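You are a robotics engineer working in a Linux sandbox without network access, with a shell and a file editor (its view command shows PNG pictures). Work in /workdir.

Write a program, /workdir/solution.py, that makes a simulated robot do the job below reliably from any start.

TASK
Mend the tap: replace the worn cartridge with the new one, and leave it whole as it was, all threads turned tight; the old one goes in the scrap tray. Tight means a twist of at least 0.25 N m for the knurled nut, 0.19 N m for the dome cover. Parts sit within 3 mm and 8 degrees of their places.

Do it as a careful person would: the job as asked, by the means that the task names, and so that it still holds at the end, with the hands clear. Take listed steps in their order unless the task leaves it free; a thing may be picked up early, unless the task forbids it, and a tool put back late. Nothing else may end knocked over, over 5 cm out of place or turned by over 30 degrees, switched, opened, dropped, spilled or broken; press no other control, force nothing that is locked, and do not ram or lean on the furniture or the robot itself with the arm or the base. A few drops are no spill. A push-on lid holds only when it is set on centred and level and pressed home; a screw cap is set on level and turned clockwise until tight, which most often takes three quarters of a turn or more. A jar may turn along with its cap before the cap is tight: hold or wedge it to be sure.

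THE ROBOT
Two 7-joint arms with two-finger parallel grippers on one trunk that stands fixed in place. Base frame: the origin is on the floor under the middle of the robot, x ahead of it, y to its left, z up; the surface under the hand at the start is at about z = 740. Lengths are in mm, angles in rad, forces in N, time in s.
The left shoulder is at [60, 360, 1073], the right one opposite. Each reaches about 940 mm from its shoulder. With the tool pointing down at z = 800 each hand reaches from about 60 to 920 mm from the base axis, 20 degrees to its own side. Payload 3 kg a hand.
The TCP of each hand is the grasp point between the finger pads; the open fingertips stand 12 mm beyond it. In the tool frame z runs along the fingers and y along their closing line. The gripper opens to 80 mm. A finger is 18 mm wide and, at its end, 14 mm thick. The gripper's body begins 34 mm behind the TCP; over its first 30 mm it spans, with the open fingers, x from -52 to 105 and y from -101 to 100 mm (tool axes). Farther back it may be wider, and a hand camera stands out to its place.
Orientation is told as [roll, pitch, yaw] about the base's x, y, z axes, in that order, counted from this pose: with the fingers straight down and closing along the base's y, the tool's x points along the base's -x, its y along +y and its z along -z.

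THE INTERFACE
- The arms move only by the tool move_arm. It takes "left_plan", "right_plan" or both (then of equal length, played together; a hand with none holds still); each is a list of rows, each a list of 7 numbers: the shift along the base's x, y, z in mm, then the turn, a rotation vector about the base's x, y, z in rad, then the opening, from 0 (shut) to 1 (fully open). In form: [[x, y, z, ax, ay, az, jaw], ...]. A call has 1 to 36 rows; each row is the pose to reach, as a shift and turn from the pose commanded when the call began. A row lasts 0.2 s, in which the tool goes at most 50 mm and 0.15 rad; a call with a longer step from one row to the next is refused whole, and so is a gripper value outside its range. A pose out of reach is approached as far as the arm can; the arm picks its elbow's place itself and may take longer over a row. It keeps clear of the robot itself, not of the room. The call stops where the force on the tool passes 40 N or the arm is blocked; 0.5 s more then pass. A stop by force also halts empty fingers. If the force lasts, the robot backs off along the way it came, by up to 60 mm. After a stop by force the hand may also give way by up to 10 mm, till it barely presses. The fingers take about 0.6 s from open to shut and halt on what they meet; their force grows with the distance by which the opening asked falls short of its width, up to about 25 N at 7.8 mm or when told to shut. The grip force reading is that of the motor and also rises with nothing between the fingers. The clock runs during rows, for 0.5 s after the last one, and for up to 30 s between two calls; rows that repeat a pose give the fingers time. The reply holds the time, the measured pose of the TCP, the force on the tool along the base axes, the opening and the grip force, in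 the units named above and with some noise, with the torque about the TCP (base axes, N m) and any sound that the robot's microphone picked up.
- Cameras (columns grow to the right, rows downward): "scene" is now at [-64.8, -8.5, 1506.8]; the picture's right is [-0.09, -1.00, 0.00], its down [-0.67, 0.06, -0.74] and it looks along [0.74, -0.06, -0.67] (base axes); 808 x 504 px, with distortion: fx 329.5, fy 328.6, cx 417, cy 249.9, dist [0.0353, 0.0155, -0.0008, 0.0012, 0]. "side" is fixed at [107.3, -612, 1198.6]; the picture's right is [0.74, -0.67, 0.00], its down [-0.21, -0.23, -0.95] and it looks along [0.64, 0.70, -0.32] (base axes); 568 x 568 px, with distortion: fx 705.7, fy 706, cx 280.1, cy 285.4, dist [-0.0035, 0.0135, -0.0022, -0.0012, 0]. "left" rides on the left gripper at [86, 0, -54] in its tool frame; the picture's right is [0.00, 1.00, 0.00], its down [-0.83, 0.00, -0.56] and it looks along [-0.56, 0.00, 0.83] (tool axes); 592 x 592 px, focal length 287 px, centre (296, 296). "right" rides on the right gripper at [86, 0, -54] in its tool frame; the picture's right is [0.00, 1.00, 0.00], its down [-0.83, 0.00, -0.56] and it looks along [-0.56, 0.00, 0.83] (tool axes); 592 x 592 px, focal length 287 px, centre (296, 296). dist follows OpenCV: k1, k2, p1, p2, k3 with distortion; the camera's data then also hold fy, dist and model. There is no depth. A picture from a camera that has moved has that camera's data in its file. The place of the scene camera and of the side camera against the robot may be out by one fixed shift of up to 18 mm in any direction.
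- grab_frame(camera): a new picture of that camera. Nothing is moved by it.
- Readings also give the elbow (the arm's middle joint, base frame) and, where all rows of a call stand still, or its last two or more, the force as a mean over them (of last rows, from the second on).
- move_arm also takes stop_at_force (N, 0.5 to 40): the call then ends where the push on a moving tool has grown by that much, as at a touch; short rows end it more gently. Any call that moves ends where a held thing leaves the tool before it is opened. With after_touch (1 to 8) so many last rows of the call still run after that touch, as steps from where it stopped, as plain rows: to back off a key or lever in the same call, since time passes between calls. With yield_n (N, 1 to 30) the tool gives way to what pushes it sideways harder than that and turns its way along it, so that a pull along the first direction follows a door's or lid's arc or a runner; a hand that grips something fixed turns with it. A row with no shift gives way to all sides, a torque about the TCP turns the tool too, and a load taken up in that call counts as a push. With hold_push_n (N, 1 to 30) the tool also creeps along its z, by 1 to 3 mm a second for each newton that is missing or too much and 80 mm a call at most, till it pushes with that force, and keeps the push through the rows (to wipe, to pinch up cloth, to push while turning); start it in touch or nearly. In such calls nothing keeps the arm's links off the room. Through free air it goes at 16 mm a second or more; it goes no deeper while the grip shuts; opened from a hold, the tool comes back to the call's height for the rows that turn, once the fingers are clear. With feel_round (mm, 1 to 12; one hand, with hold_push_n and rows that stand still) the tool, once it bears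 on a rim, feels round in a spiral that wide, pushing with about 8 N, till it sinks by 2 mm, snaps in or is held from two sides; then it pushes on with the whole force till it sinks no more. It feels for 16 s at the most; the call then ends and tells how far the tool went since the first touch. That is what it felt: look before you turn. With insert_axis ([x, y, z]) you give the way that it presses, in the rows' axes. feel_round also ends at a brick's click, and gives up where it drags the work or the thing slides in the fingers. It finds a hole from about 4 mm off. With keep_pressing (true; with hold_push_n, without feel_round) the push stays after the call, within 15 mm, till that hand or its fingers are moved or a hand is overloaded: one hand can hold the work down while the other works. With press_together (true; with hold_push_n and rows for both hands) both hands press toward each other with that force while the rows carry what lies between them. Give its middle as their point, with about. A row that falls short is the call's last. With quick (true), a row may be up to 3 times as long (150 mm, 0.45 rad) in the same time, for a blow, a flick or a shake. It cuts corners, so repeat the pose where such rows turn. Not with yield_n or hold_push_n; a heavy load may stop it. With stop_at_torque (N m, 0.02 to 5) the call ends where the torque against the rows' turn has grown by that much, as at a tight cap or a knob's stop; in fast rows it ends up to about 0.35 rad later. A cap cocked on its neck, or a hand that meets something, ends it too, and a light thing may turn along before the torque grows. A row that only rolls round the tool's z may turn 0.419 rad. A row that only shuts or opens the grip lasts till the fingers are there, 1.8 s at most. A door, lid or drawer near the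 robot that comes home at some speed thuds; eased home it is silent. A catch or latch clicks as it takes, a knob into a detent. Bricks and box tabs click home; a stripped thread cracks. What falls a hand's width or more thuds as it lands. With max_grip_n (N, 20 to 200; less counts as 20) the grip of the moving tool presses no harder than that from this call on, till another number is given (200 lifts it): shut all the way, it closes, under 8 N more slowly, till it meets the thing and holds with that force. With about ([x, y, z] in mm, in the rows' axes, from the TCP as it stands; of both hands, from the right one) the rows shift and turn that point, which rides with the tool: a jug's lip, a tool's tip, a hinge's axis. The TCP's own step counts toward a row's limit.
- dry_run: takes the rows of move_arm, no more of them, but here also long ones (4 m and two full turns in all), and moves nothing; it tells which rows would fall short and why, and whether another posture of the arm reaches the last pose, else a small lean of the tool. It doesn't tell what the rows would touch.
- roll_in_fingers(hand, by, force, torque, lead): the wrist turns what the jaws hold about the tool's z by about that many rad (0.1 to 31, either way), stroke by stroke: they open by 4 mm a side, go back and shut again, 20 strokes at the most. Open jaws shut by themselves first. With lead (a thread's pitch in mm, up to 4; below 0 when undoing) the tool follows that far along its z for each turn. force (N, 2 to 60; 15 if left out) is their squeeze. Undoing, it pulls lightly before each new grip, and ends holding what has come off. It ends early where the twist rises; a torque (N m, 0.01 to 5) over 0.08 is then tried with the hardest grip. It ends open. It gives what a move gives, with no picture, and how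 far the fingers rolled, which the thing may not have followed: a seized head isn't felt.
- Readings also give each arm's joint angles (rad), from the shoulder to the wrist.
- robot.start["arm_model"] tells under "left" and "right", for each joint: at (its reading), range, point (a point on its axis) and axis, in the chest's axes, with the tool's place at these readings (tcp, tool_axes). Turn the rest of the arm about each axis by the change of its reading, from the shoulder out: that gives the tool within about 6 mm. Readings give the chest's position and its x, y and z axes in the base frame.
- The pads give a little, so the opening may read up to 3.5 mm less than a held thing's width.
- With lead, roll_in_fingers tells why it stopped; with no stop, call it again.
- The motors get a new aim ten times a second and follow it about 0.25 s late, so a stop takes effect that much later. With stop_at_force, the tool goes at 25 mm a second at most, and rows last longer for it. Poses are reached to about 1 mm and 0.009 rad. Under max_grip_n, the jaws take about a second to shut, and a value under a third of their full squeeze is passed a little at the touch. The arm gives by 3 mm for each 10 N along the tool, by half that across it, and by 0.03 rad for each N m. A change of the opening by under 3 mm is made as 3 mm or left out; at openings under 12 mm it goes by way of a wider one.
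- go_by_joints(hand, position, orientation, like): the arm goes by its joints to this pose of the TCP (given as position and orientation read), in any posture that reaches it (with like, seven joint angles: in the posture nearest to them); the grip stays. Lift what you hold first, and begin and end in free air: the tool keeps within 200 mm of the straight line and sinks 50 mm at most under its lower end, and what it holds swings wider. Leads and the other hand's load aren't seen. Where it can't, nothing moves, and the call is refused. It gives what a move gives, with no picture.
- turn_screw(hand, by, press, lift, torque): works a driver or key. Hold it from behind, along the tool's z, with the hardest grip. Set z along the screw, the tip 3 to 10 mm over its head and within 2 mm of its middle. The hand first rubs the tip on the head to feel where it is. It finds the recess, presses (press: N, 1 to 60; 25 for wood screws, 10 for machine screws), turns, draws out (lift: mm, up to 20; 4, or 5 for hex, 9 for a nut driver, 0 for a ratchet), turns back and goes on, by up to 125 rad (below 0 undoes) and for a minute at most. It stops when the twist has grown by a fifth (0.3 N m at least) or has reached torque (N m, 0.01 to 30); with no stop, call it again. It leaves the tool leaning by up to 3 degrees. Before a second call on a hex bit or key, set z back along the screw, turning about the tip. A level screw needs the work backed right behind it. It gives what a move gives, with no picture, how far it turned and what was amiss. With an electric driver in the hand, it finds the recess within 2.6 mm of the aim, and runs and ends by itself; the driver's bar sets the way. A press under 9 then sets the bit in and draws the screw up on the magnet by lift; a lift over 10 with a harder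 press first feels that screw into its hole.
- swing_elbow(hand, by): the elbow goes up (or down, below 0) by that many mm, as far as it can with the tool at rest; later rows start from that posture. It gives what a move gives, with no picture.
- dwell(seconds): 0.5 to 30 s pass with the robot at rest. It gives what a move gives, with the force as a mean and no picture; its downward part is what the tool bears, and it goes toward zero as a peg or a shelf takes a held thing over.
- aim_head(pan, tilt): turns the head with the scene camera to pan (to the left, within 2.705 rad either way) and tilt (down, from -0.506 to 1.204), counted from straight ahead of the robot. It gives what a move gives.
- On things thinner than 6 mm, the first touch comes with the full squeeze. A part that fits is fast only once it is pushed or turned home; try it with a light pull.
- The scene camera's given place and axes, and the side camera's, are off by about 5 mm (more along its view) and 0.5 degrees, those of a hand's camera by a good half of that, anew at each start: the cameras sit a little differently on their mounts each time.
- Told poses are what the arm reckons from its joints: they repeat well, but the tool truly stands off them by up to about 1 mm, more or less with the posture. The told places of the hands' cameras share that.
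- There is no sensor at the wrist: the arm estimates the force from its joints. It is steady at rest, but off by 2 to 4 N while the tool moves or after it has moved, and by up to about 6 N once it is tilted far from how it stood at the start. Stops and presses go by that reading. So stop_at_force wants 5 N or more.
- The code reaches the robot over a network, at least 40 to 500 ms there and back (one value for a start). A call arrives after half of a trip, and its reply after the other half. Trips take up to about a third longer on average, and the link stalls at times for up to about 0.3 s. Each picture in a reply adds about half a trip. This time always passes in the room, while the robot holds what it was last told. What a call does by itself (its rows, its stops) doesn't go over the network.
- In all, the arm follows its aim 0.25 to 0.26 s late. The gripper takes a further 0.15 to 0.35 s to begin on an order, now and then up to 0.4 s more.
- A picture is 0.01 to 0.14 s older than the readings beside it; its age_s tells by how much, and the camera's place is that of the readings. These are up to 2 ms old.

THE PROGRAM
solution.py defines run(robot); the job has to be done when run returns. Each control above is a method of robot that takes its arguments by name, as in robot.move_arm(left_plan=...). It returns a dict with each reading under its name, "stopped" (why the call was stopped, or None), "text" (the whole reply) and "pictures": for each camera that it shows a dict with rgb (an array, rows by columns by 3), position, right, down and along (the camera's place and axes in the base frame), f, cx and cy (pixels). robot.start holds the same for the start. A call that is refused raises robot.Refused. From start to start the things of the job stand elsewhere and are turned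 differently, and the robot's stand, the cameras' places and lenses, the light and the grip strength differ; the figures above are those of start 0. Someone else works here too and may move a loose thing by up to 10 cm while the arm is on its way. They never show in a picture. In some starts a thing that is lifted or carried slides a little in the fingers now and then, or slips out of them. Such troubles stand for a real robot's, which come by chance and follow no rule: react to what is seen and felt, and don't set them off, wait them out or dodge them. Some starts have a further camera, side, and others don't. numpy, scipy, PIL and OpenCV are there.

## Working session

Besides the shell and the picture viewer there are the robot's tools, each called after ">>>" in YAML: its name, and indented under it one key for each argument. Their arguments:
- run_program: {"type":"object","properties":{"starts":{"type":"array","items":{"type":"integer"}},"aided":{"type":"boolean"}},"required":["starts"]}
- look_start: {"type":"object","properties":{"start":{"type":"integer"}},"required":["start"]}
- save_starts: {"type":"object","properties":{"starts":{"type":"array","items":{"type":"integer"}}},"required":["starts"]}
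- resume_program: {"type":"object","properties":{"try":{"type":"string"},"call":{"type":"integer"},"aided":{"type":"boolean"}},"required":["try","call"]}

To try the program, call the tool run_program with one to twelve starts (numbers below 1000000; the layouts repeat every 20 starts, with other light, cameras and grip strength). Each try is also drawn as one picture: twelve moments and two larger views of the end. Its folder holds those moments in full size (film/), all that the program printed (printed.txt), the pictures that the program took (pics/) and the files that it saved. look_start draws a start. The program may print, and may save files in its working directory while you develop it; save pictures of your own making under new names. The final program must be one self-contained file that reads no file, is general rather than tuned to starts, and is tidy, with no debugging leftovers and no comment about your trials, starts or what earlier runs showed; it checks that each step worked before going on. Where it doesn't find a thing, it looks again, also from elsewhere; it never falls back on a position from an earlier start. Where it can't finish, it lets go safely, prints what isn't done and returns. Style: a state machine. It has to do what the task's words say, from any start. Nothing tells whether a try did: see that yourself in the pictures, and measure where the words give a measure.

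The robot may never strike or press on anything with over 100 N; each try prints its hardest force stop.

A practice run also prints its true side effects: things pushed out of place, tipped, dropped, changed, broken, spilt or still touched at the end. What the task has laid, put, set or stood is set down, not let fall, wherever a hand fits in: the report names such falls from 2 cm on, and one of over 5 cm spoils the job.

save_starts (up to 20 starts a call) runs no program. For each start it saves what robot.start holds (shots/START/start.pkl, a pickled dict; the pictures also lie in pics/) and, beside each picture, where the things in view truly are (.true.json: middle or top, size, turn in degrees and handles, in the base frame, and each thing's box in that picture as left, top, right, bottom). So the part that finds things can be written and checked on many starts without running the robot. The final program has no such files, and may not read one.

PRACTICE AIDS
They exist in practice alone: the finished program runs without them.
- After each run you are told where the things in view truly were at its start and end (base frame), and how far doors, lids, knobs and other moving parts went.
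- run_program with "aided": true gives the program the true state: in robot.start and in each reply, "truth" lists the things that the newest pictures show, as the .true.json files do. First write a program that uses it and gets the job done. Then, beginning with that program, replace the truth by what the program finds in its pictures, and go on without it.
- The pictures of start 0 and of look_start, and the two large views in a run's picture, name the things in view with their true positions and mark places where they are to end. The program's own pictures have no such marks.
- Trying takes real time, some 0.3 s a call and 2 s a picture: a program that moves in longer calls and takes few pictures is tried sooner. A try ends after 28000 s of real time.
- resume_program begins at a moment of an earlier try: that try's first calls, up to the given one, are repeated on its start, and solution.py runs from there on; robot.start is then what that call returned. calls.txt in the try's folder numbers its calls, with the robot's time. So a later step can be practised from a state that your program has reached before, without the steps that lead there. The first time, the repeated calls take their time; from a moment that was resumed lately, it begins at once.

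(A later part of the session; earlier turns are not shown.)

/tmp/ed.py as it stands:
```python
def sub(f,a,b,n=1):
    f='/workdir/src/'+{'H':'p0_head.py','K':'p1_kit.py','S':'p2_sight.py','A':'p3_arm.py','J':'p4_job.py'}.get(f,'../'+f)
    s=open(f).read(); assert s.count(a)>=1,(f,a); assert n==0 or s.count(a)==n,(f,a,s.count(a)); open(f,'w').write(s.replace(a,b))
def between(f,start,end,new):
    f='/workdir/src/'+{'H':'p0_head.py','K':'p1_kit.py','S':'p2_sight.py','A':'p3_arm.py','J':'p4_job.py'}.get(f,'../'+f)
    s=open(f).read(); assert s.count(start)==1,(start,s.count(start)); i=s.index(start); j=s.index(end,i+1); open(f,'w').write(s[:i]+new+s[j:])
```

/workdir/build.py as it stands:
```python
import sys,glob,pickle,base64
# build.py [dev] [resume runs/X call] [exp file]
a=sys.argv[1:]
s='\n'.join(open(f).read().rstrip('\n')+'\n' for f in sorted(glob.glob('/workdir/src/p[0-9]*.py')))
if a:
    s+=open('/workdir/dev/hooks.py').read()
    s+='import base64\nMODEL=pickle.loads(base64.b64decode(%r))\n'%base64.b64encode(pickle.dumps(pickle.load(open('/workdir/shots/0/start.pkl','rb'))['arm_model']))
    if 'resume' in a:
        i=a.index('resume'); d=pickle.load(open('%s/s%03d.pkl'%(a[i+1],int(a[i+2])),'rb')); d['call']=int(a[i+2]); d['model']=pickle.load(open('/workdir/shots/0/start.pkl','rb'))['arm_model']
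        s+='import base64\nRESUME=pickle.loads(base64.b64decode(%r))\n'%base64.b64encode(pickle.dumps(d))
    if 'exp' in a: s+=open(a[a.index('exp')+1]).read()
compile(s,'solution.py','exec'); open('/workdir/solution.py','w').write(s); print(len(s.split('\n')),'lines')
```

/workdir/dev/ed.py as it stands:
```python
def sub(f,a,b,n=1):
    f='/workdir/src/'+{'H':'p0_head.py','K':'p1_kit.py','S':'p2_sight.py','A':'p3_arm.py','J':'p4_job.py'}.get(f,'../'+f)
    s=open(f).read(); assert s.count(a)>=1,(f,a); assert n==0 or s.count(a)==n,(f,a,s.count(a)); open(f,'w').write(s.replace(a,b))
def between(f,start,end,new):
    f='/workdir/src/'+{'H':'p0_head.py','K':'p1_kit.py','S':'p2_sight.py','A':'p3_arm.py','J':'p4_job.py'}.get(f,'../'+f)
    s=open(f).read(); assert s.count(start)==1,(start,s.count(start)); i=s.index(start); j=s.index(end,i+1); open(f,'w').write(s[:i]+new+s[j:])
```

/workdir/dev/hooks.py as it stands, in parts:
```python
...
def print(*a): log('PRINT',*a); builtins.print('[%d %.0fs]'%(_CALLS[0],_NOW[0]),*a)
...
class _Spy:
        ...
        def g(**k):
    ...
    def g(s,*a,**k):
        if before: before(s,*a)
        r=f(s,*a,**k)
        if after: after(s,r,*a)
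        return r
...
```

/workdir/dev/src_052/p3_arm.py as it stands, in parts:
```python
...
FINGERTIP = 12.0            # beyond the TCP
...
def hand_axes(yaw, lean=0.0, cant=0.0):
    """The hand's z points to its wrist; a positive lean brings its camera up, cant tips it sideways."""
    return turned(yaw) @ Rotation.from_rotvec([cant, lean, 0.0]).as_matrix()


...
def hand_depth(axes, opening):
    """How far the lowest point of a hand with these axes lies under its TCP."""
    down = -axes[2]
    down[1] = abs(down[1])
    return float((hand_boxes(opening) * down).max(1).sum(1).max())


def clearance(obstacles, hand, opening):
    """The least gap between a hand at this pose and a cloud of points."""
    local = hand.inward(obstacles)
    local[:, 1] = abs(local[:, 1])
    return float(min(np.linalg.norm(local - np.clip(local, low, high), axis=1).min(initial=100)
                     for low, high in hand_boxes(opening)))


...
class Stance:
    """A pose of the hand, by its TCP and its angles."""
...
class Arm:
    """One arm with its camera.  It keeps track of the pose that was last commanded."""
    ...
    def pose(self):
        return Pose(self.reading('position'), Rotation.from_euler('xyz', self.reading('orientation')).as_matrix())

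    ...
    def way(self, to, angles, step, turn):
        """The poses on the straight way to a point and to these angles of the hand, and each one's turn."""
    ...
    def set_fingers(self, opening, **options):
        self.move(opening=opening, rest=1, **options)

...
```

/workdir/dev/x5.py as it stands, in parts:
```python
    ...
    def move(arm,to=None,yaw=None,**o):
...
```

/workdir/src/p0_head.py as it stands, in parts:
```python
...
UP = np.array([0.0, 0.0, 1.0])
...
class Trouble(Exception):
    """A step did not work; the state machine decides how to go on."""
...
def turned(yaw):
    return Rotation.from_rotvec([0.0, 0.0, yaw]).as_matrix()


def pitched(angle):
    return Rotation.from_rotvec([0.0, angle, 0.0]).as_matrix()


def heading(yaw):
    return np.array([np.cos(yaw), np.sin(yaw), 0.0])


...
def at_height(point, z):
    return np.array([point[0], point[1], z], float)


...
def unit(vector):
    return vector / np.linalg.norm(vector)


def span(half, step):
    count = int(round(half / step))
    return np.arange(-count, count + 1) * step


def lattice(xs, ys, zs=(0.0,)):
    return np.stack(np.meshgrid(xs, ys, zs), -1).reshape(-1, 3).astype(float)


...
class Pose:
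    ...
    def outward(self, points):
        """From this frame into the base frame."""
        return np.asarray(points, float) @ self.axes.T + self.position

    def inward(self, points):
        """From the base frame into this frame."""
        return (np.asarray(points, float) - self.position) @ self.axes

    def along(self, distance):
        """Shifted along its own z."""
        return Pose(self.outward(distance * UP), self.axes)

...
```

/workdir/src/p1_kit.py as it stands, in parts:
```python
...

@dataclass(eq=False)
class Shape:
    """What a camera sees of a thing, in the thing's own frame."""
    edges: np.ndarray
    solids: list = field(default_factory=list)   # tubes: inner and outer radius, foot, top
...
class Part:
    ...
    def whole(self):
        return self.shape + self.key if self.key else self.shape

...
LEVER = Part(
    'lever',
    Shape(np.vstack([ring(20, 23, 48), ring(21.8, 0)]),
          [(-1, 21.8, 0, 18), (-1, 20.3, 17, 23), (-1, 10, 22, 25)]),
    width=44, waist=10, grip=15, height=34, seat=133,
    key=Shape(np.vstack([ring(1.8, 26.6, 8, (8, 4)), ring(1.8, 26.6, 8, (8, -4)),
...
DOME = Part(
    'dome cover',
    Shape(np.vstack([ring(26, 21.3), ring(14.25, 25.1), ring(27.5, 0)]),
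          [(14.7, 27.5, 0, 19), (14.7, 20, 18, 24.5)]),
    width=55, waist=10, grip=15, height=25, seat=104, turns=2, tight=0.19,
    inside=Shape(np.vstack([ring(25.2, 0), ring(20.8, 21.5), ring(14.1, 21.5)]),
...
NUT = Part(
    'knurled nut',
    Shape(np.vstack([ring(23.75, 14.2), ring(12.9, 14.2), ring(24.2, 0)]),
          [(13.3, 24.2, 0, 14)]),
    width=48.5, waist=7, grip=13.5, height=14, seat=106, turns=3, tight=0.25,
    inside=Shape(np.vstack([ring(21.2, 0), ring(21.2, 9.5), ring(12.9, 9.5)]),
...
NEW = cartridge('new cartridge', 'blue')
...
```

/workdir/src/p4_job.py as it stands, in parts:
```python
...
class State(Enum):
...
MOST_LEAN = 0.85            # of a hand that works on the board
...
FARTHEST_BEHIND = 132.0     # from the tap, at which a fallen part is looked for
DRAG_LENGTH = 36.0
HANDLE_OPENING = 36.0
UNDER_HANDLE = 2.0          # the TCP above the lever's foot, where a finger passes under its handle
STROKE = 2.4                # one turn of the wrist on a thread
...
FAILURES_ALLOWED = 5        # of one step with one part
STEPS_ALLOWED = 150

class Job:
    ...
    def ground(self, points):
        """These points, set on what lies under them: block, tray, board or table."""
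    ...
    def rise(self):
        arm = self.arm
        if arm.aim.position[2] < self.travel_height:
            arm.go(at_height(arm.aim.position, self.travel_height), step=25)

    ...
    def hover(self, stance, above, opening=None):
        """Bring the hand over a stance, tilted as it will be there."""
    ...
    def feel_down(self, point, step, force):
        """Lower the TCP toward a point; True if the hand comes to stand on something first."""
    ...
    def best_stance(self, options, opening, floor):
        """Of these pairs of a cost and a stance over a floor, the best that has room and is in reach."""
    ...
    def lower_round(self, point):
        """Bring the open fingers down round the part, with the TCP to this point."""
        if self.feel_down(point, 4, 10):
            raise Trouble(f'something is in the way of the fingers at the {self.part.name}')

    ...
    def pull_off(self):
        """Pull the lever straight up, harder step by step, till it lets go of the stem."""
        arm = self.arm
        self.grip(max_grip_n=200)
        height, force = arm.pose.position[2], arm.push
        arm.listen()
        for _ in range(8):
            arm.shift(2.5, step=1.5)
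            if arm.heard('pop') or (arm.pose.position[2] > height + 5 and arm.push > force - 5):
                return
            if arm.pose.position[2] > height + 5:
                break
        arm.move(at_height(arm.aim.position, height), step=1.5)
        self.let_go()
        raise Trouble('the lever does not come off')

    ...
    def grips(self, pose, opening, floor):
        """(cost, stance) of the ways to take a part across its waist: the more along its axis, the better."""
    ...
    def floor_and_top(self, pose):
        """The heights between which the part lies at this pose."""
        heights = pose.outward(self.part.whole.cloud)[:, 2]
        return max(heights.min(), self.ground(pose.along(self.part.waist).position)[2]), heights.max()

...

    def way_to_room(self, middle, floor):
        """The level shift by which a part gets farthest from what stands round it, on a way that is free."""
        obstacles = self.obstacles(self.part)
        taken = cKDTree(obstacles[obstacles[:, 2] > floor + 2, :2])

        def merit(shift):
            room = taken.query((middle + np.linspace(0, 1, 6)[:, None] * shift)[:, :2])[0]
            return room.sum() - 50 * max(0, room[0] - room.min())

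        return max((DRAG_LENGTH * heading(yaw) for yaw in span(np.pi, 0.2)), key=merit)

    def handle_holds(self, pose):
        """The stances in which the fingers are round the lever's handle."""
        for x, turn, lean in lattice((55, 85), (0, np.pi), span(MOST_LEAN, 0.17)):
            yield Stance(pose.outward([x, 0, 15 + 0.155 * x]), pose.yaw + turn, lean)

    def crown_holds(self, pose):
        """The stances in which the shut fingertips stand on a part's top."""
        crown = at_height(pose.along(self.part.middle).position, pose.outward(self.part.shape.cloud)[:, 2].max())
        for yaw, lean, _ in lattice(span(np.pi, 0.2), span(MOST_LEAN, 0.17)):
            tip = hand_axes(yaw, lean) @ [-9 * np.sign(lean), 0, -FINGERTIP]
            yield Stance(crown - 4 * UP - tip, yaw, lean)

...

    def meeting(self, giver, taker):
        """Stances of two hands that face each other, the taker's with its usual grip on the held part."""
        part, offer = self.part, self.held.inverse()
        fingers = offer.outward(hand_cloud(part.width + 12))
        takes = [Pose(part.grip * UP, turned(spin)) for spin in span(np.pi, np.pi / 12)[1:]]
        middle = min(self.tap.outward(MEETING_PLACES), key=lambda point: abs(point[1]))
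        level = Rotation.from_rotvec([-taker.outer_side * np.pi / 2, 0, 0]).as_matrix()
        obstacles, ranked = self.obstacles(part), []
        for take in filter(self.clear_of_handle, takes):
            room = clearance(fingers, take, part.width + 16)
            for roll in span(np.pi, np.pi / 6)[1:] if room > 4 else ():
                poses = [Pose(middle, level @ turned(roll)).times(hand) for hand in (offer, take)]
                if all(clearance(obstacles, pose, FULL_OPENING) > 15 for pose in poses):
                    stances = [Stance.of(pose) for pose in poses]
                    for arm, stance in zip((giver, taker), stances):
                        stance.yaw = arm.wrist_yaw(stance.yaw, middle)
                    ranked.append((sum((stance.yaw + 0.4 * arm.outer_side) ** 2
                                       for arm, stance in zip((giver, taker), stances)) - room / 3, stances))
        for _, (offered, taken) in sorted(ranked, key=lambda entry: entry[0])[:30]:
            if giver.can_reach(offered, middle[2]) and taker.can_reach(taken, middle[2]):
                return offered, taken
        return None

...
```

```bash
cd /workdir && python - <<'E'
exec(open('/tmp/ed.py').read())
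between('J',"    def crown_holds(self, pose):","    def meeting(",'''    def rear_holds(self, pose, shift):
        """The stances in which the shut fingertips stand close behind a part that is to go this way."""
        cloud, middle = pose.outward(self.part.whole.cloud), pose.along(self.part.middle).position
        floor, _ = self.floor_and_top(pose)
        for yaw, lean, _ in lattice(span(np.pi, 0.2), span(MOST_LEAN, 0.17)):
            axes = hand_axes(yaw, lean)
            tip = -FINGERTIP * axes[:, 2]
            point = at_height(middle - tip, floor + hand_depth(axes, 0) + 3)
            if (point + tip)[2] < middle[2] + 3:
                while clearance(cloud, Pose(point, axes), 0) < 4:
                    point = point - 2 * unit(shift)
                yield Stance(point, yaw, lean)

    def crown_holds(self, pose):
        """The stances in which the shut fingertips stand on a part's top."""
        crown = at_height(pose.along(self.part.middle).position, pose.outward(self.part.shape.cloud)[:, 2].max())
        for yaw, lean, _ in lattice(span(np.pi, 0.2), span(MOST_LEAN, 0.17)):
            tip = hand_axes(yaw, lean) @ [-9 * np.sign(lean), 0, -FINGERTIP]
            yield Stance(crown - 4 * UP - tip, yaw, lean)

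    def hover_to_drag(self, pose, holds, opening):
        """Bring the hand over the most upright of these stances that has room; False if there is none."""
        (floor, top), options = self.floor_and_top(pose), []
        for stance in holds:
            stance.point[2] = max(stance.point[2], floor + hand_depth(stance.axes, opening) + 1.4)
            if stance.point[2] < top + 10:
                options.append((20 * abs(stance.lean), stance))
        stance = self.best_stance(options, opening, floor)
        if stance:
            self.hover(stance, top + FINGERTIP + 9 - stance.point[2], opening)
        return stance is not None

    def drag(self):
        """Where the fingers cannot get round a part, bring it into the open: by its handle, rear or top."""
        arm, part = self.arm, self.part
        pose, self.astray = self.loose[part], True
        shift = self.way_to_room(pose.along(part.middle).position, self.floor_and_top(pose)[0])
        by_handle = part is LEVER and self.hover_to_drag(pose, self.handle_holds(pose), HANDLE_OPENING)
        if by_handle or self.hover_to_drag(pose, self.rear_holds(pose, shift), 0):
            self.lower_round(self.stance.point)
            arm.set_fingers(0)
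        elif not self.hover_to_drag(pose, self.crown_holds(pose), 0):
            raise Trouble(f'there is no room for the hand at the {part.name}')
        elif self.feel_down(self.stance.point - 8 * UP, 1.2, 6):
            arm.shift(-3.0)
        arm.move(arm.aim.position + shift, step=4, stop_at_force=22)
        if by_handle:
            arm.set_fingers(HANDLE_OPENING)
        self.loose[part] = Pose(pose.position + shift, pose.axes)
        self.rise()
        return State.CHECK_PLACE

''')
sub('J',"STEPS_ALLOWED = 150","STEPS_ALLOWED = 250")
E
cat > dev/x15.py <<'E'
# stop once the fallen part is in a proper place
def _exp(job,first):
    ch=Job.choose
    def choose(s):
        r=ch(s)
        return State.WITHDRAW if not s.astray else r
    Job.choose=choose
    return first
EXPERIMENT=_exp; FAILURES_ALLOWED=2; STEPS_ALLOWED=25
E
python build.py dev resume runs/056_start19 372 exp dev/x15.py; awk 'length>120' src/*.py
```

```text
2313 lines
```

>>> resume_program:
  try: "056_start19"
  call: 372
  aided: true

```text
start 19: the program ran to its end; ended at 1235 s after 261 calls; force stops 0; side effects: none; picture: runs/057_start19/film.png
truly, at the start (base frame, mm): new cartridge middle [552.0, -157.0, 788.0], turned 135.0 degrees; dome cover middle [690.0, 95.0, 869.0], turned -90.0 degrees; mixer lever middle [651.0, 95.0, 902.0], turned -90.0 degrees; scrap top [687.0, -138.0, 756.0], turned -161.0 degrees; scrap tray middle [687.0, -138.0, 766.0], turned -161.0 degrees; old mixer tap middle [626.0, 95.0, 810.0], turned -90.0 degrees; tap kit board middle [620.0, 95.0, 746.0], turned -90.0 degrees
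truly, at the end (base frame, mm): new cartridge middle [535.0, 45.0, 770.0], turned 94.0 degrees; knurled nut middle [671.0, 275.0, 759.0], turned -91.0 degrees; dome cover middle [571.0, 276.0, 764.0], turned -22.0 degrees; mixer lever middle [574.0, -325.0, 769.0], turned 11.0 degrees; worn cartridge middle [684.0, -140.0, 792.0], turned -90.0 degrees; scrap top [687.0, -138.0, 756.0], turned -161.0 degrees; folded work shorts middle [652.0, -536.0, 764.0], turned -89.0 degrees; folded work shorts middle [634.0, -551.0, 748.0], turned -91.0 degrees
[633 1234s] Not done: the new cartridge is not fast in its place; the knurled nut is not fast in its place; the dome cover is not fast in its place; the lever is not fast in its place.
```

```bash
cd /workdir; grep -v 'picture' runs/057_start19/log.txt | cut -c1-220 | head -110
```

```text
 372    0.0 STATE PICK_UP new cartridge left
 374  657.8    move l 9 [ 34.8 310.3  20. ] 0.00  -> [573.7, 395.2, 972.7] [0.002, 0.0, 1.293] F [-2.1, -1.0, -0.1] Mz 0.02 op 33.7 0.0 
 375  657.8 SPOT [568.2 375.2 752.2]
 375  657.8 STANCE None
 375  657.8 STATE DRAG new cartridge left
 375  657.8 STANCE None
 376  657.8 STANCE (array([528.3,  50.4, 786. ]), np.float64(1.2), np.float64(-0.68), 0.0)
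 377  665.6    move l 10 [ -45.5 -344.1  -20. ] -0.09  -> [528.1, 50.9, 951.8] [-0.002, -0.009, 1.208] F [-1.0, 2.1, -1.1] Mz 0.06 op 0.0 25.1 
 378  667.4    move l 6 [0. 0. 0.] 0.00  -> [528.7, 50.7, 952.7] [-0.007, -0.681, 1.21] F [-0.6, 2.2, 0.4] Mz -0.29 op 0.0 25.3 
 379  669.3    move l 6 [   0.    -0.  -144.9] 0.00  -> [528.1, 51.0, 807.4] [-0.007, -0.683, 1.208] F [0.4, 1.1, 1.4] Mz -0.07 op 0.0 25.1 
 380  672.5    move l 25 [  0.    0.  -29.3] 0.00 {'stop_at_force': 6} -> [528.4, 49.9, 797.2] [-0.007, -0.683, 1.208] F [1.6, 0.8, 1.2] Mz 0.01 op 0.0 25.5 ['stopped in row 13 (left hand): the force on the tool changed 
 381  673.5    move l 2 [ 0.   0.  -2.5] 0.00  -> [528.5, 49.8, 797.0] [0.003, -0.679, 1.201] F [1.5, -0.1, 5.5] Mz 0.01 op 0.0 25.2 
 382  674.3    move l 1 [0.  0.  2.5] 0.00  -> [528.4, 50.8, 797.1] [0.003, -0.679, 1.201] F [1.7, 0.5, 1.6] Mz 0.04 op 0.0 25.3 
 383  675.1    move l 1 [ 0.  0. -3.] 0.00  -> [528.5, 49.1, 796.7] [0.003, -0.679, 1.201] F [1.2, -0.2, 7.0] Mz 0.07 op 0.0 24.9 
 384  677.6    move l 9 [ -1.1 -36.    0. ] 0.00 {'stop_at_force': 22} -> [526.6, 14.8, 794.1] [0.005, -0.681, 1.201] F [0.1, 2.7, 0.6] Mz -0.11 op 0.0 24.7 
 385  679.6    move l 7 [  0.   0. 158.] 0.00  -> [526.6, 14.4, 951.5] [0.004, -0.678, 1.201] F [3.1, 2.7, 1.0] Mz 0.02 op 0.0 25.1 
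 385  679.6 STATE CHECK_PLACE new cartridge left
 387  681.8    move l 6 [0. 0. 0.] -0.00  -> [527.7, 14.5, 952.9] [0.0, -0.003, 1.204] F [0.0, 0.8, -0.9] Mz -0.01 op 0.0 25.4 
 388  685.6    move l 16 [20.5  1.2  0. ] -1.90  -> [547.5, 15.6, 952.2] [0.0, 0.002, -0.7] F [-1.0, -1.0, -0.6] Mz -0.03 op 0.0 25.2 
 391  689.9    move l 16 [-8.3 31.5  0. ] 1.90  -> [539.2, 47.1, 951.7] [0.002, 0.003, 1.206] F [-1.5, 0.7, -0.3] Mz 0.08 op 0.0 24.8 
 392  689.9 ASKEW 0.35 0.66 new cartridge tilt 115 mid [541.5  34.7 771.8] | truth [527.0, 59.0, 771.0] 90
 394  694.5    move l 2 [ 20.4 -19.6  40. ] -0.00  -> [559.1, 28.2, 992.4] [0.003, 0.004, 1.202] F [-1.4, 1.9, -1.1] Mz -0.02 op 0.0 25.0 
 395  695.3    move l 1 [ 0.9 -1.2 -0.2] 0.01  -> [560.9, 26.4, 992.1] [0.0, -0.004, 1.211] F [-1.2, 2.1, -0.5] Mz -0.04 op 0.0 24.6 
 396  695.3 LEADS [(53, 534, 58)] | truth [527.0, 59.0, 771.0]
 398  706.0    move l 18 [-13.4  15.4 -40. ] -2.07  -> [547.5, 41.5, 951.7] [-0.002, -0.002, -0.857] F [-1.8, -0.1, -1.4] Mz 0.05 op 0.0 25.0 
 401  710.3    move l 16 [-2.9 32.4  0. ] 1.90  -> [543.9, 74.4, 951.9] [0.002, -0.005, 1.042] F [-1.7, 1.1, -1.5] Mz 0.04 op 0.0 24.9 
 402  710.3 ASKEW 0.72 0.76 new cartridge tilt 90 mid [524.8  57.1 767.9] | truth [527.0, 59.0, 771.0] 90
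 402  710.3 LOCATE new cartridge [560.8  56.8 768. ] yaw -91.3 tilt 90.2 ERR [35.3 -2.2 19. ] -91.3 truetilt 90
 402  710.3 STATE PICK_UP new cartridge left
 404  718.8    move l 10 [ 34.6 317.6  20. ] -0.00  -> [578.9, 391.9, 971.7] [0.0, -0.002, 1.038] F [-2.4, 0.7, -0.4] Mz 0.03 op 0.0 24.9 
 405  718.8 SPOT [568.2 375.2 752.2]
 405  718.8 STANCE None
 405  718.8 STATE DRAG new cartridge left
 405  718.8 STANCE None
 406  718.8 STANCE (array([528. ,  43.5, 785. ]), np.float64(1.2), np.float64(-0.68), 0.0)
 407  725.8    move l 11 [ -50.4 -349.   -20. ] 0.16  -> [528.7, 42.8, 951.5] [0.0, -0.009, 1.204] F [-0.9, 0.9, -1.3] Mz 0.09 op 0.0 25.2 
 408  727.7    move l 6 [0. 0. 0.] 0.00  -> [528.7, 43.4, 952.2] [-0.007, -0.683, 1.208] F [1.2, 0.5, -0.5] Mz 0.02 op 0.0 25.0 
 409  729.5    move l 6 [   0.     0.  -143.1] 0.00  -> [528.2, 42.7, 808.3] [-0.005, -0.683, 1.206] F [-0.4, 2.4, 1.2] Mz -0.1 op 0.0 24.9 
 410  733.0    move l 27 [  0.    0.  -32.1] 0.00 {'stop_at_force': 6} -> [528.8, 43.1, 796.3] [-0.005, -0.68, 1.206] F [-0.1, 1.5, 2.1] Mz -0.14 op 0.0 24.8 ['stopped in row 14 (left hand): the force on the tool changed
 411  734.1    move l 2 [ 0.   0.  -2.5] 0.00  -> [528.7, 41.9, 795.5] [-0.005, -0.68, 1.204] F [-0.9, 0.9, 6.7] Mz -0.14 op 0.0 24.8 
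 412  734.9    move l 1 [0.  0.  2.5] 0.00  -> [528.8, 42.8, 795.8] [-0.005, -0.68, 1.204] F [-0.1, 1.7, 1.3] Mz -0.16 op 0.0 24.9 
 413  735.7    move l 1 [ 0.  0. -3.] 0.00  -> [528.5, 41.5, 795.3] [-0.007, -0.681, 1.206] F [-1.0, 0.8, 7.8] Mz -0.14 op 0.0 25.1 
 414  738.2    move l 9 [ -1.1 -36.    0. ] 0.00 {'stop_at_force': 22} -> [526.8, 7.0, 793.1] [-0.005, -0.682, 1.206] F [1.7, 3.3, 0.1] Mz 0.07 op 0.0 25.2 
 415  740.2    move l 7 [  0.    0.  158.9] 0.00  -> [527.5, 6.3, 951.9] [-0.005, -0.679, 1.204] F [0.8, 1.6, 0.6] Mz -0.08 op 0.0 25.3 
 415  740.2 STATE CHECK_PLACE new cartridge left
 417  742.4    move l 6 [0. 0. 0.] 0.00  -> [527.9, 6.7, 952.0] [0.0, -0.009, 1.204] F [-2.1, 1.2, 0.3] Mz -0.04 op 0.0 24.6 
 418  746.2    move l 16 [20.3  1.7  0. ] -1.86  -> [548.4, 8.4, 952.5] [0.002, -0.003, -0.661] F [-1.9, 1.0, -2.4] Mz 0.0 op 0.0 25.4 
 421  750.1    move l 14 [-4.1 28.4  0. ] 1.60  -> [543.5, 37.0, 951.8] [0.002, -0.003, 0.947] F [-1.7, -0.1, -0.3] Mz 0.04 op 0.0 25.3 
 422  750.1 ASKEW 0.33 0.65 new cartridge tilt 114 mid [546.7  28.9 780. ] | truth [527.0, 50.0, 771.0] 90
 424  757.5    move l 2 [ 15.8 -16.4  40. ] -0.00  -> [560.1, 20.5, 992.8] [0.002, -0.005, 0.946] F [-1.2, 1.7, -2.1] Mz -0.02 op 0.0 25.0 
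 425  757.5 LEADS [(65, 536, 49)] | truth [527.0, 50.0, 771.0]
 427  771.1    move l 15 [ -9.6  13.7 -40. ] -1.75  -> [550.0, 34.2, 951.9] [-0.003, -0.002, -0.808] F [-2.2, 0.3, -0.5] Mz 0.07 op 0.0 25.2 
 430  775.4    move l 16 [-4.7 32.2  0. ] 1.90  -> [544.9, 67.0, 952.1] [-0.004, -0.003, 1.094] F [-1.8, -0.3, -2.2] Mz 0.06 op 0.0 24.7 
 431  775.4 ASKEW 0.76 0.84 new cartridge tilt 92 mid [526.2  49.5 767.4] | truth [527.0, 50.0, 771.0] 90
 431  775.4 LOCATE new cartridge [562.1  52.1 768.6] yaw -90.3 tilt 91.9 ERR [36.6  2.2 20.6] -95.3 truetilt 90
 431  775.4 STATE PICK_UP new cartridge left
 433  785.0    move l 10 [ 31.9 326.3  20. ] 0.00  -> [576.6, 393.0, 972.4] [-0.003, -0.001, 1.089] F [-2.0, 0.4, -0.7] Mz 0.06 op 0.0 25.1 
 434  785.0 SPOT [568.2 375.2 752.2]
 434  785.0 STANCE None
 434  785.0 STATE DRAG new cartridge left
 434  785.0 STANCE None
 435  785.0 STANCE (array([528.4,  36.5, 783.1]), np.float64(-2.0), np.float64(0.85), 0.0)
 436  795.2    move l 25 [ -47.1 -342.7  -19.2] -2.98  -> [530.2, 49.3, 952.4] [-0.003, -0.007, -1.883] F [-1.7, 1.6, -1.0] Mz -0.03 op 0.0 24.8 
 437  796.0    move l 1 [ -1.9 -13.7  -0.8] -0.12  -> [527.9, 36.3, 952.2] [-0.003, -0.007, -2.007] F [-1.8, 0.6, -0.9] Mz -0.03 op 0.0 25.5 
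 438  798.3    move l 8 [0. 0. 0.] -0.00  -> [528.2, 36.6, 952.7] [0.003, 0.846, -1.995] F [0.4, 1.2, 1.9] Mz -0.09 op 0.0 24.5 
 439  800.1    move l 6 [   0.     0.  -144.3] 0.00  -> [528.2, 36.2, 807.6] [0.002, 0.846, -1.995] F [-0.6, 1.5, 1.8] Mz -0.14 op 0.0 24.5 
 440  804.5    move l 28 [  0.    0.  -32.8] 0.00 {'stop_at_force': 6} -> [528.3, 35.7, 789.6] [0.002, 0.847, -1.997] F [-0.3, 1.2, 1.8] Mz -0.06 op 0.0 25.1 ['stopped in row 19 (left hand): the force on the tool changed
 441  805.6    move l 2 [ 0.   0.  -2.5] 0.00  -> [528.3, 35.7, 789.0] [0.002, 0.847, -1.997] F [-1.2, 0.4, 5.5] Mz -0.07 op 0.0 24.8 
 442  806.4    move l 1 [0.  0.  2.5] 0.00  -> [528.5, 36.6, 789.9] [0.002, 0.847, -1.997] F [-0.3, 0.6, 1.7] Mz -0.06 op 0.0 24.9 
 443  807.3    move l 1 [ 0.  0. -3.] 0.00  -> [528.0, 36.0, 788.5] [0.002, 0.847, -1.997] F [-0.5, 0.3, 6.6] Mz -0.03 op 0.0 25.4 
 444  809.7    move l 9 [ -1.1 -36.    0. ] 0.00 {'stop_at_force': 22} -> [527.4, 0.8, 787.2] [0.002, 0.847, -1.997] F [0.4, 3.0, 0.9] Mz -0.22 op 0.0 25.1 
 445  811.7    move l 7 [  0.    0.  165.6] 0.00  -> [527.0, 0.5, 952.5] [-0.003, 0.85, -2.003] F [1.7, 2.6, 0.3] Mz -0.06 op 0.0 25.4 
 445  811.7 STATE CHECK_PLACE new cartridge left
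 447  814.2    move l 8 [0. 0. 0.] 0.00  -> [526.6, -0.4, 953.2] [0.0, 0.0, -2.0] F [-1.7, 0.9, -0.1] Mz -0.02 op 0.0 24.7 
 448  817.4    move l 12 [22.7  2.8  0. ] 1.38  -> [549.5, 2.9, 952.2] [0.0, -0.002, -0.621] F [-1.6, 2.2, -0.8] Mz 0.01 op 0.0 24.9 
 451  821.3    move l 14 [-5.2 28.2  0. ] 1.60  -> [544.2, 31.3, 952.4] [-0.002, -0.003, 0.982] F [-2.1, -0.5, -1.7] Mz -0.04 op 0.0 24.8 
 452  821.3 ASKEW 0.24 0.34 new cartridge tilt 94 mid [541.5  23.4 780.2] | truth [527.0, 61.0, 771.0] 90
 454  826.5    move l 2 [ 16.4 -14.7  40. ] 0.00  -> [561.1, 17.2, 993.0] [0.0, -0.004, 0.979] F [-1.9, -0.5, -1.6] Mz 0.01 op 0.0 24.7 
 455  826.5 LEADS [(60, 536, 58)] | truth [527.0, 61.0, 771.0]
 457  840.1    move l 16 [-12.1  27.  -40. ] -1.84  -> [548.4, 44.0, 952.3] [0.002, 0.002, -0.867] F [-0.6, -0.2, 1.0] Mz -0.02 op 0.0 25.0 
 460  844.4    move l 16 [-2.9 32.4  0. ] 1.90  -> [545.7, 76.0, 952.2] [0.0, -0.003, 1.039] F [-0.8, 0.0, 0.1] Mz -0.01 op 0.0 25.1 
 461  844.4 ASKEW 0.70 0.56 new cartridge tilt 88 mid [525.3  58.8 767.6] | truth [527.0, 61.0, 771.0] 90
 461  844.4 LOCATE new cartridge [561.2  61.5 766.7] yaw -95.1 tilt 88.5 ERR [35.7  0.6 17.7] -99.1 truetilt 90
 461  844.4 STATE PICK_UP new cartridge left
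 463  854.9    move l 10 [ 32.2 316.9  20. ] -0.00  -> [577.9, 393.0, 973.2] [0.0, -0.002, 1.033] F [-1.0, 0.1, -1.7] Mz -0.02 op 0.0 24.7 
 464  854.9 SPOT [568.2 375.2 752.2]
 464  854.9 STANCE None
 464  854.9 STATE DRAG new cartridge left
 464  854.9 STANCE None
 465  854.9 STANCE (array([528.5,  45.9, 784.8]), np.float64(1.2), np.float64(-0.68), 0.0)
 466  862.1    move l 11 [ -49.9 -346.5  -20. ] 0.16  -> [527.6, 47.1, 952.6] [0.003, 0.0, 1.194] F [-1.2, 0.0, -0.2] Mz 0.04 op 0.0 25.4 
 467  863.0    move l 1 [ 0.9 -1.2 -0.4] 0.01  -> [529.3, 45.4, 951.6] [-0.005, 0.0, 1.203] F [-1.2, -0.6, -0.2] Mz -0.01 op 0.0 24.9 
 468  864.8    move l 6 [0. 0. 0.] 0.00  -> [529.4, 46.0, 952.8] [-0.007, -0.678, 1.205] F [0.9, 0.3, -1.1] Mz 0.01 op 0.0 25.2 
 469  866.6    move l 6 [   0.     0.  -146.1] 0.00  -> [529.1, 45.6, 805.7] [-0.005, -0.681, 1.204] F [0.3, 0.8, 2.3] Mz 0.0 op 0.0 25.0 
 470  869.7    move l 25 [  0.    0.  -29.3] 0.00 {'stop_at_force': 6} -> [529.6, 44.6, 795.7] [-0.005, -0.679, 1.204] F [0.1, 1.4, 2.2] Mz -0.11 op 0.0 25.1 ['stopped in row 12 (left hand): the force on the tool changed
 471  870.7    move l 2 [ 0.   0.  -2.5] 0.00  -> [529.3, 44.4, 795.7] [-0.007, -0.679, 1.204] F [0.2, 0.8, 6.5] Mz -0.08 op 0.0 25.0 
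 472  871.5    move l 1 [0.  0.  2.5] 0.00  -> [528.7, 45.4, 796.1] [-0.005, -0.679, 1.205] F [0.6, 1.0, 2.6] Mz -0.05 op 0.0 25.0 
 473  872.4    move l 1 [ 0.  0. -3.] 0.00  -> [528.7, 43.9, 795.7] [-0.007, -0.679, 1.204] F [0.3, 0.3, 8.3] Mz -0.07 op 0.0 25.0 
 474  874.8    move l 9 [ -1.1 -36.    0. ] 0.00 {'stop_at_force': 22} -> [527.7, 9.8, 792.8] [-0.005, -0.679, 1.205] F [0.6, 1.8, 0.9] Mz -0.03 op 0.0 25.4 
 475  876.8    move l 7 [  0.    0.  159.5] 0.00  -> [528.2, 8.8, 953.3] [-0.007, -0.677, 1.202] F [-1.2, 1.8, 0.1] Mz -0.14 op 0.0 24.8 
 475  876.8 STATE CHECK_PLACE new cartridge left
 476  878.7    move l 6 [0. 0. 0.] 0.00  -> [528.2, 8.8, 953.2] [-0.002, 0.0, 1.206] F [-1.8, 0.4, -2.6] Mz 0.01 op 0.0 25.0 
 477  882.4    move l 15 [-128.5  477.1  140. ] -1.20  -> [399.3, 486.8, 1092.4] [-0.002, -0.003, -0.002] F [-1.3, -1.2, -0.3] Mz -0.04 op 0.0 24.5 
 477  882.4 TWISTED left [ 2.1  0.7 -2.5  2.6  0.4  1.2 -0.7]
 478  887.8    go_b l 0   {'hand': 'left', 'position': [399.3, 486.8, 1092.4], 'orientation': [-0.002, -0.003, -0.002], 'like': [0.119, -0.26, 0.086, 2.194, 0.023, 1.208, 0.194]} -> [399.7, 487.0, 1092.1] [-0.007, -0.005
 478  887.8 UNTWIST left [-0.  -0.6 -0.3  2.6 -0.2  1.2 -0.2]
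 480  892.4    move l 15 [ 148.7 -475.9 -139.9] -0.67  -> [548.6, 12.0, 952.7] [0.007, 0.003, -0.672] F [-2.6, 1.7, -1.7] Mz 0.03 op 0.0 25.0 
 483  896.8    move l 16 [-9.1 31.2  0. ] 1.90  -> [539.1, 43.0, 952.9] [0.004, 0.0, 1.232] F [-0.6, 0.2, -1.9] Mz 0.1 op 0.0 25.2 
 484  896.8 ASKEW 0.35 0.65 new cartridge tilt 116 mid [549.4  33.8 776.1] | truth [529.0, 54.0, 771.0] 90
 486  902.8    move l 2 [ 20.8 -16.8  40. ] 0.00  -> [559.6, 27.3, 992.9] [0.005, 0.0, 1.234] F [-2.6, 1.4, -2.9] Mz -0.03 op 0.0 25.1 
```

View /workdir/runs/057_start19/film.png

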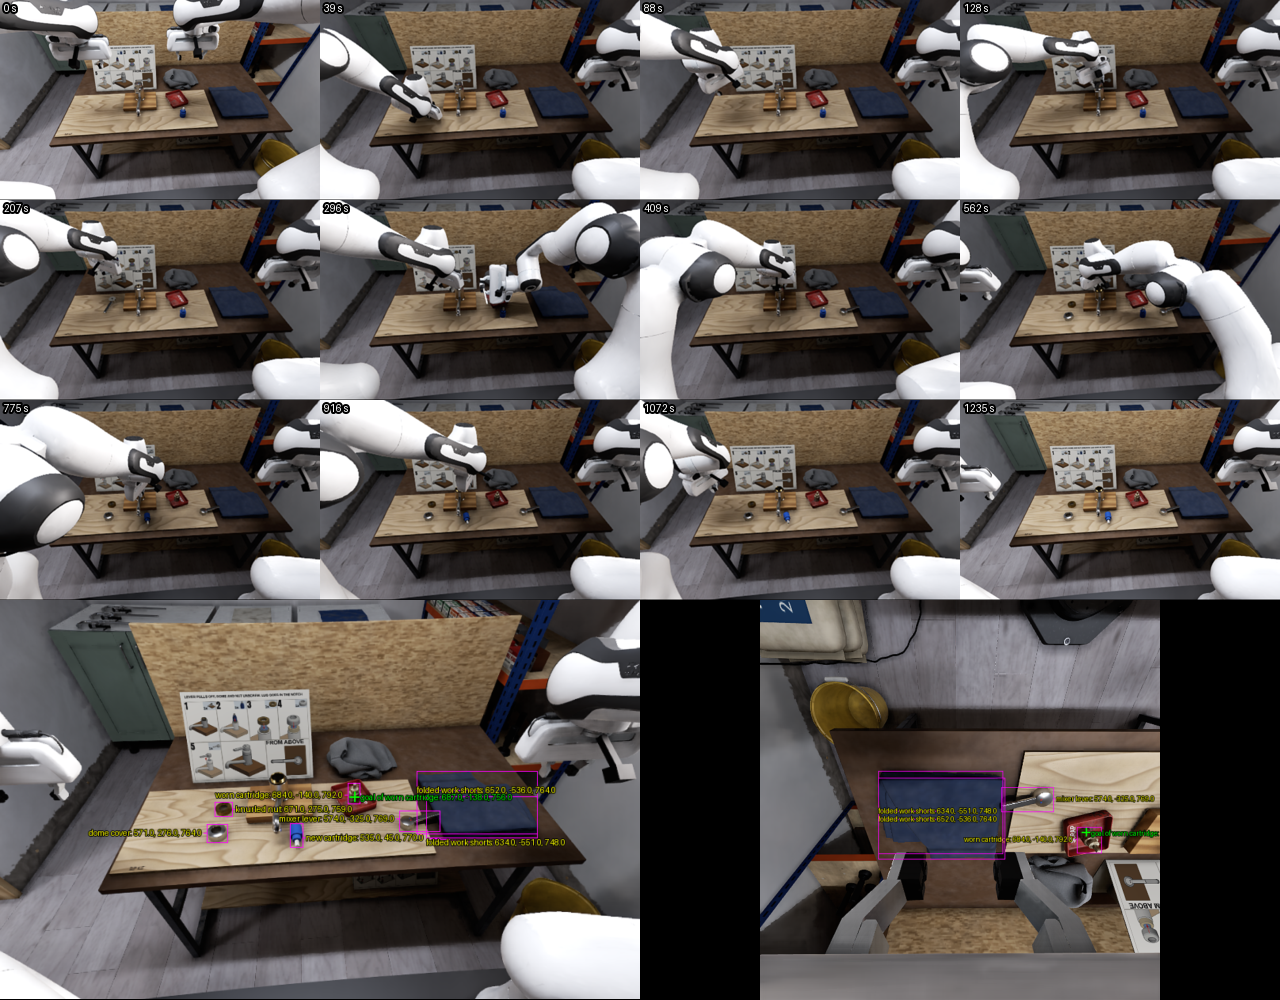

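```bash
cd /workdir && python - <<'E'
exec(open('/tmp/ed.py').read())
between('J',"    def way_to_room(self, middle, floor):","    def handle_holds",'''    def ways_to_room(self, pose):
        """Level shifts of a part, the best first: far from what stands round it, by a free way, not off the board."""
        middle, (floor, _) = pose.along(self.part.middle).position, self.floor_and_top(pose)
        obstacles = self.obstacles(self.part)
        taken = cKDTree(obstacles[obstacles[:, 2] > floor + 2, :2])

        def merit(shift):
            room = taken.query((middle + np.linspace(0, 1, 6)[:, None] * shift)[:, :2])[0]
            falls = self.ground(middle + shift)[2] < min(self.board, self.ground(middle)[2])
            return room.sum() - 50 * max(0, room[0] - room.min()) - 1000 * falls

        return sorted((DRAG_LENGTH * heading(yaw) for yaw in span(np.pi, np.pi / 10)[1:]), key=merit, reverse=True)

''')
between('J',"    def drag(self):","    def meeting(",'''    def get_hold(self, pose):
        """Bring the fingers to a part's handle, rear or top.  Returns the shift that they can give it."""
        shifts = self.ways_to_room(pose)
        if self.part is LEVER and self.hover_to_drag(pose, self.handle_holds(pose), HANDLE_OPENING):
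            self.lower_round(self.stance.point)
            self.arm.set_fingers(0)
            return shifts[0]
        for shift in shifts[:PUSH_DIRECTIONS]:
            if self.hover_to_drag(pose, self.rear_holds(pose, shift), 0):
                self.lower_round(self.stance.point)
                return shift
        if not self.hover_to_drag(pose, self.crown_holds(pose), 0):
            raise Trouble(f'there is no room for the hand at the {self.part.name}')
        if self.feel_down(self.stance.point - 8 * UP, 1.2, 6):
            self.arm.shift(-3.0)
        return shifts[0]

    def drag(self):
        """Where the fingers cannot get round a part, push or draw it into the open."""
        arm, part = self.arm, self.part
        pose, self.astray = self.loose[part], True
        shift = self.get_hold(pose)
        arm.move(arm.aim.position + shift, step=4, stop_at_force=22)
        if arm.opening > 3:
            arm.set_fingers(HANDLE_OPENING)
        self.loose[part] = Pose(pose.position + shift, pose.axes)
        self.rise()
        return State.CHECK_PLACE

''')
sub('J',"DRAG_LENGTH = 36.0\n","DRAG_LENGTH = 36.0\nPUSH_DIRECTIONS = 9         # the best so many of twenty are tried\n")
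E
cat > /tmp/d.py <<'E'
exec(open('/workdir/dev/lib.py').read())
K=int(sys.argv[1]); rng=np.random.default_rng(K)
class FA:
    shoulder=np.array([60,360,1073.]); wrist_middle=0.; wrist_play=2.7
    easy_yaw=Arm.easy_yaw; wrist_yaw=Arm.wrist_yaw
    def can_reach(s,*a): return True
j=Job.__new__(Job); j.tap=Pose(np.array([690,95,752.2]),turned(np.pi)); j.board=752.2; j.tray=Pose(np.array([687,-138,752.2]),turned(1.9)); j.stack=[]; j.arm=FA(); j.bad_stances=[]; j.held=None
j.hover=lambda *a:None
def plan(part,P):
    j.part=part; out=[]
    for n in range(6):
        j.loose={part:P}; floor,top=j.floor_and_top(P)
        if j.best_stance(j.grips(P,part.width+20,floor),part.width+20,floor): return out+['GRIP']
        sh=j.ways_to_room(P)
        if part is LEVER and j.hover_to_drag(P,j.handle_holds(P),36): k,s='handle',sh[0]
        else:
            s=next((s for s in sh[:PUSH_DIRECTIONS] if j.hover_to_drag(P,j.rear_holds(P,s),0)),None); k='push'
            if s is None:
                if not j.hover_to_drag(P,j.crown_holds(P),0): return out+['NOROOM']
                k,s='crown',sh[0]
        out.append('%s(%d,%d)'%(k,*(s@j.tap.axes)[:2])); P=Pose(P.position+s,P.axes)
    return out+['...']
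t0=time.time()
if K==0: print(plan(NEW,Pose(np.array([561.1,63,769.6]),pitched(-np.pi/2))),'%.0fs'%(time.time()-t0),flush=True)
while time.time()-t0<240:
    part=[NEW,NEW,NUT,DOME,LEVER][rng.integers(5)]; yaw=rng.uniform(-np.pi,np.pi)
    axes=turned(yaw)@(pitched(np.pi/2) if part is NEW else LEVER.lies[rng.integers(4)] if part is LEVER else pitched(np.pi*rng.integers(2)))
    m=j.tap.outward([rng.uniform(-85,200),rng.uniform(-135,135),0]); P=Pose(m,axes).along(-part.middle)
    pts=P.outward(part.whole.cloud); g=j.ground(pts)[:,2]
    if np.ptp(g)>1 or abs(g[0]-j.board)>1: continue
    P=Pose(P.position+(g[0]-pts[:,2].min())*UP,axes); t1=time.time()
    print(part.name[:6],j.tap.inward(m)[:2].round(),'yaw %.0f tilt %.0f'%(np.degrees(yaw),np.degrees(P.tilt)),*plan(part,P),'%.0fs'%(time.time()-t1),flush=True)
E
(OMP_NUM_THREADS=1 python /tmp/d.py 0 > /tmp/o0 2>&1 & OMP_NUM_THREADS=1 python /tmp/d.py 1 > /tmp/o1 2>&1; wait); cat /tmp/o0 /tmp/o1; awk 'length>120' src/*.py
```

```text
['push(-21,29)', 'crown(21,29)', 'push(34,-11)', 'GRIP'] 61s
lever [ 148. -134.] yaw 16 tilt 89 GRIP 0s
lever [123. -88.] yaw 129 tilt 89 handle(36,0) handle(29,-21) GRIP 1s
knurle [ 24. 134.] yaw 42 tilt 180 GRIP 1s
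dome c [121.   7.] yaw -131 tilt 0 push(-21,29) NOROOM 18s
new ca [169. 117.] yaw -5 tilt 90 GRIP 0s
new ca [187.  -0.] yaw -21 tilt 90 push(21,-29) GRIP 18s
dome c [124.  57.] yaw 103 tilt 0 crown(29,21) GRIP 14s
knurle [123. 115.] yaw 156 tilt 0 GRIP 1s
new ca [-43. 128.] yaw 165 tilt 90 push(-36,0) push(-11,-34) push(0,-36) push(-11,-34) push(-11,-34) push(-11,34) ... 84s
lever [ 120. -131.] yaw 41 tilt 89 GRIP 0s
new ca [190.  17.] yaw -25 tilt 90 push(11,34) push(0,36) push(0,36) GRIP 35s
dome c [168. -74.] yaw -93 tilt 0 GRIP 1s
knurle [ 94. 124.] yaw 115 tilt 0 GRIP 1s
lever [ 174. -123.] yaw -34 tilt 0 GRIP 1s
knurle [ 151. -132.] yaw -30 tilt 180 GRIP 1s
new ca [ 184. -101.] yaw 73 tilt 90 GRIP 0s
lever [166.   3.] yaw -83 tilt 89 handle(0,36) handle(0,36) handle(11,34) GRIP 1s
lever [105. 124.] yaw 137 tilt 89 GRIP 0s
dome c [119. -90.] yaw -129 tilt 0 GRIP 1s
new ca [133. 112.] yaw 149 tilt 90 GRIP 0s
new ca [118. -11.] yaw -66 tilt 90 push(0,-36) push(29,21) push(-34,-11) crown(21,-29) GRIP 90s
new ca [151. -25.] yaw -28 tilt 90 push(-29,-21) crown(21,-29) push(34,11) GRIP 67s
dome c [122.  11.] yaw 173 tilt 180 push(-21,29) NOROOM 24s
lever [191.   4.] yaw -80 tilt 89 GRIP 0s
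knurle [130. -95.] yaw 4 tilt 180 GRIP 1s
knurle [139. -83.] yaw 66 tilt 180 GRIP 1s
knurle [167.  43.] yaw 118 tilt 180 GRIP 1s
new ca [150. -91.] yaw -157 tilt 90 push(34,11) push(0,-36) GRIP 18s
new ca [112. -87.] yaw -66 tilt 90 push(34,11) GRIP 5s
lever [132.  53.] yaw -154 tilt 176 handle(21,29) GRIP 2s
lever [131.  26.] yaw 105 tilt 176 handle(0,36) push(-11,34) GRIP 19s
dome c [190. -27.] yaw -126 tilt 180 GRIP 1s
new ca [192. -58.] yaw -2 tilt 90 push(0,-36) push(0,-36) GRIP 9s
knurle [  2. 135.] yaw -174 tilt 180 GRIP 1s
new ca [186. -93.] yaw -123 tilt 90 GRIP 0s
dome c [119. -60.] yaw -128 tilt 180 crown(29,-21) GRIP 15s
dome c [188. 123.] yaw -18 tilt 180 GRIP 1s
new ca [156. 118.] yaw 62 tilt 90 GRIP 0s
dome c [126.  41.] yaw -145 tilt 0 crown(11,34) GRIP 17s
dome c [190.  68.] yaw -147 tilt 0 GRIP 1s
dome c [  91. -126.] yaw -147 tilt 180 GRIP 1s
dome c [176.  46.] yaw 111 tilt 180 GRIP 1s
new ca [ 99. 121.] yaw 167 tilt 90 GRIP 0s
dome c [-46. 131.] yaw -161 tilt 180 push(-34,11) GRIP 6s
new ca [  19. -119.] yaw -179 tilt 90 push(-34,-11) push(-34,-11) GRIP 52s
```

```bash
cd /workdir && python - <<'E'
exec(open('/tmp/ed.py').read())
sub('J',"PUSH_DIRECTIONS = 9         # the best so many of twenty are tried\n","")
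sub('J',"for shift in shifts[:PUSH_DIRECTIONS]:","for shift in shifts[:3]:")
sub('J',"""            self.arm.shift(-3.0)
        return shifts[0]
""","""            self.arm.shift(-3.0)
        return next(shift for shift in shifts if not would_roll(pose, shift))
""")
sub('J',"            return room.sum() - 50 * max(0, room[0] - room.min()) - 1000 * falls\n",
"            forward = shift @ self.tap.axes[:, 0]\n            return room.sum() + 0.3 * forward - 50 * max(0, room[0] - room.min() - 2) - 1000 * falls\n")
sub('H',"""

@dataclass(eq=False)
class Pose:""",'''

def would_roll(pose, shift):
    """Whether a round part at this pose rolls when its top is drawn this way."""
    axis = pose.axes[:, 2]
    return abs(axis[2]) < 0.4 and abs(axis @ unit(shift)) < 0.85


@dataclass(eq=False)
class Pose:''')
s=open('/tmp/d.py').read().replace("sh[:PUSH_DIRECTIONS]","sh[:3]").replace("k,s='crown',sh[0]","k,s='crown',next(s for s in sh if not would_roll(P,s))").replace("range(6)","range(8)").replace("[NEW,NEW,NUT,DOME,LEVER][rng.integers(5)]","[NEW,NEW,NEW,DOME,LEVER][rng.integers(5)]")
open('/tmp/d.py','w').write(s)
E
(OMP_NUM_THREADS=1 python /tmp/d.py 0 > /tmp/o0 2>&1 & OMP_NUM_THREADS=1 python /tmp/d.py 1 > /tmp/o1 2>&1; wait); cat /tmp/o0 /tmp/o1 | grep -v '[0-9] GRIP'; awk 'length>120' src/*.py
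```

```text
['crown(34,11)', 'GRIP'] 11s
lever [123. -88.] yaw 129 tilt 89 handle(36,0) handle(29,-21) GRIP 1s
new ca [142. -73.] yaw -18 tilt 90 crown(29,-21) crown(29,-21) GRIP 27s
new ca [139. -23.] yaw 11 tilt 90 crown(-29,-21) crown(34,-11) crown(34,-11) crown(34,-11) push(11,-34) GRIP 44s
new ca [ 94. 124.] yaw 115 tilt 90 push(34,11) GRIP 9s
new ca [193.  74.] yaw -4 tilt 90 push(0,36) GRIP 10s
new ca [179.  67.] yaw 165 tilt 90 crown(-29,21) crown(36,0) push(0,36) GRIP 33s
dome c [-60. 130.] yaw 8 tilt 180 crown(-21,29) GRIP 11s
new ca [145.  -3.] yaw -109 tilt 90 push(0,-36) crown(0,-36) crown(0,-36) GRIP 32s
new ca [-33. 125.] yaw 176 tilt 90 push(-34,11) crown(34,-11) push(-34,11) crown(34,-11) push(-34,11) crown(34,-11) push(-34,11) crown(34,-11) ... 47s
new ca [147.  28.] yaw -7 tilt 90 crown(-29,21) crown(34,11) crown(34,11) push(0,36) GRIP 35s
new ca [-44. 121.] yaw 162 tilt 90 crown(-29,21) push(-11,-34) crown(36,0) crown(-29,21) crown(36,0) push(-34,11) push(-11,-34) GRIP 83s
new ca [158.  25.] yaw 51 tilt 90 push(-11,34) crown(11,34) GRIP 29s
new ca [  -7. -133.] yaw -10 tilt 90 crown(29,-21) GRIP 14s
lever [153. -59.] yaw 79 tilt 89 handle(11,-34) handle(29,-21) handle(21,-29) GRIP 2s
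new ca [167.  43.] yaw 118 tilt 90 push(-11,34) crown(0,36) GRIP 27s
new ca [162.  36.] yaw -25 tilt 90 crown(-21,29) crown(36,0) crown(-21,29) GRIP 36s
new ca [139. -55.] yaw 2 tilt 90 crown(34,-11) crown(34,-11) GRIP 25s
new ca [112. -91.] yaw 61 tilt 90 push(34,11) GRIP 12s
```

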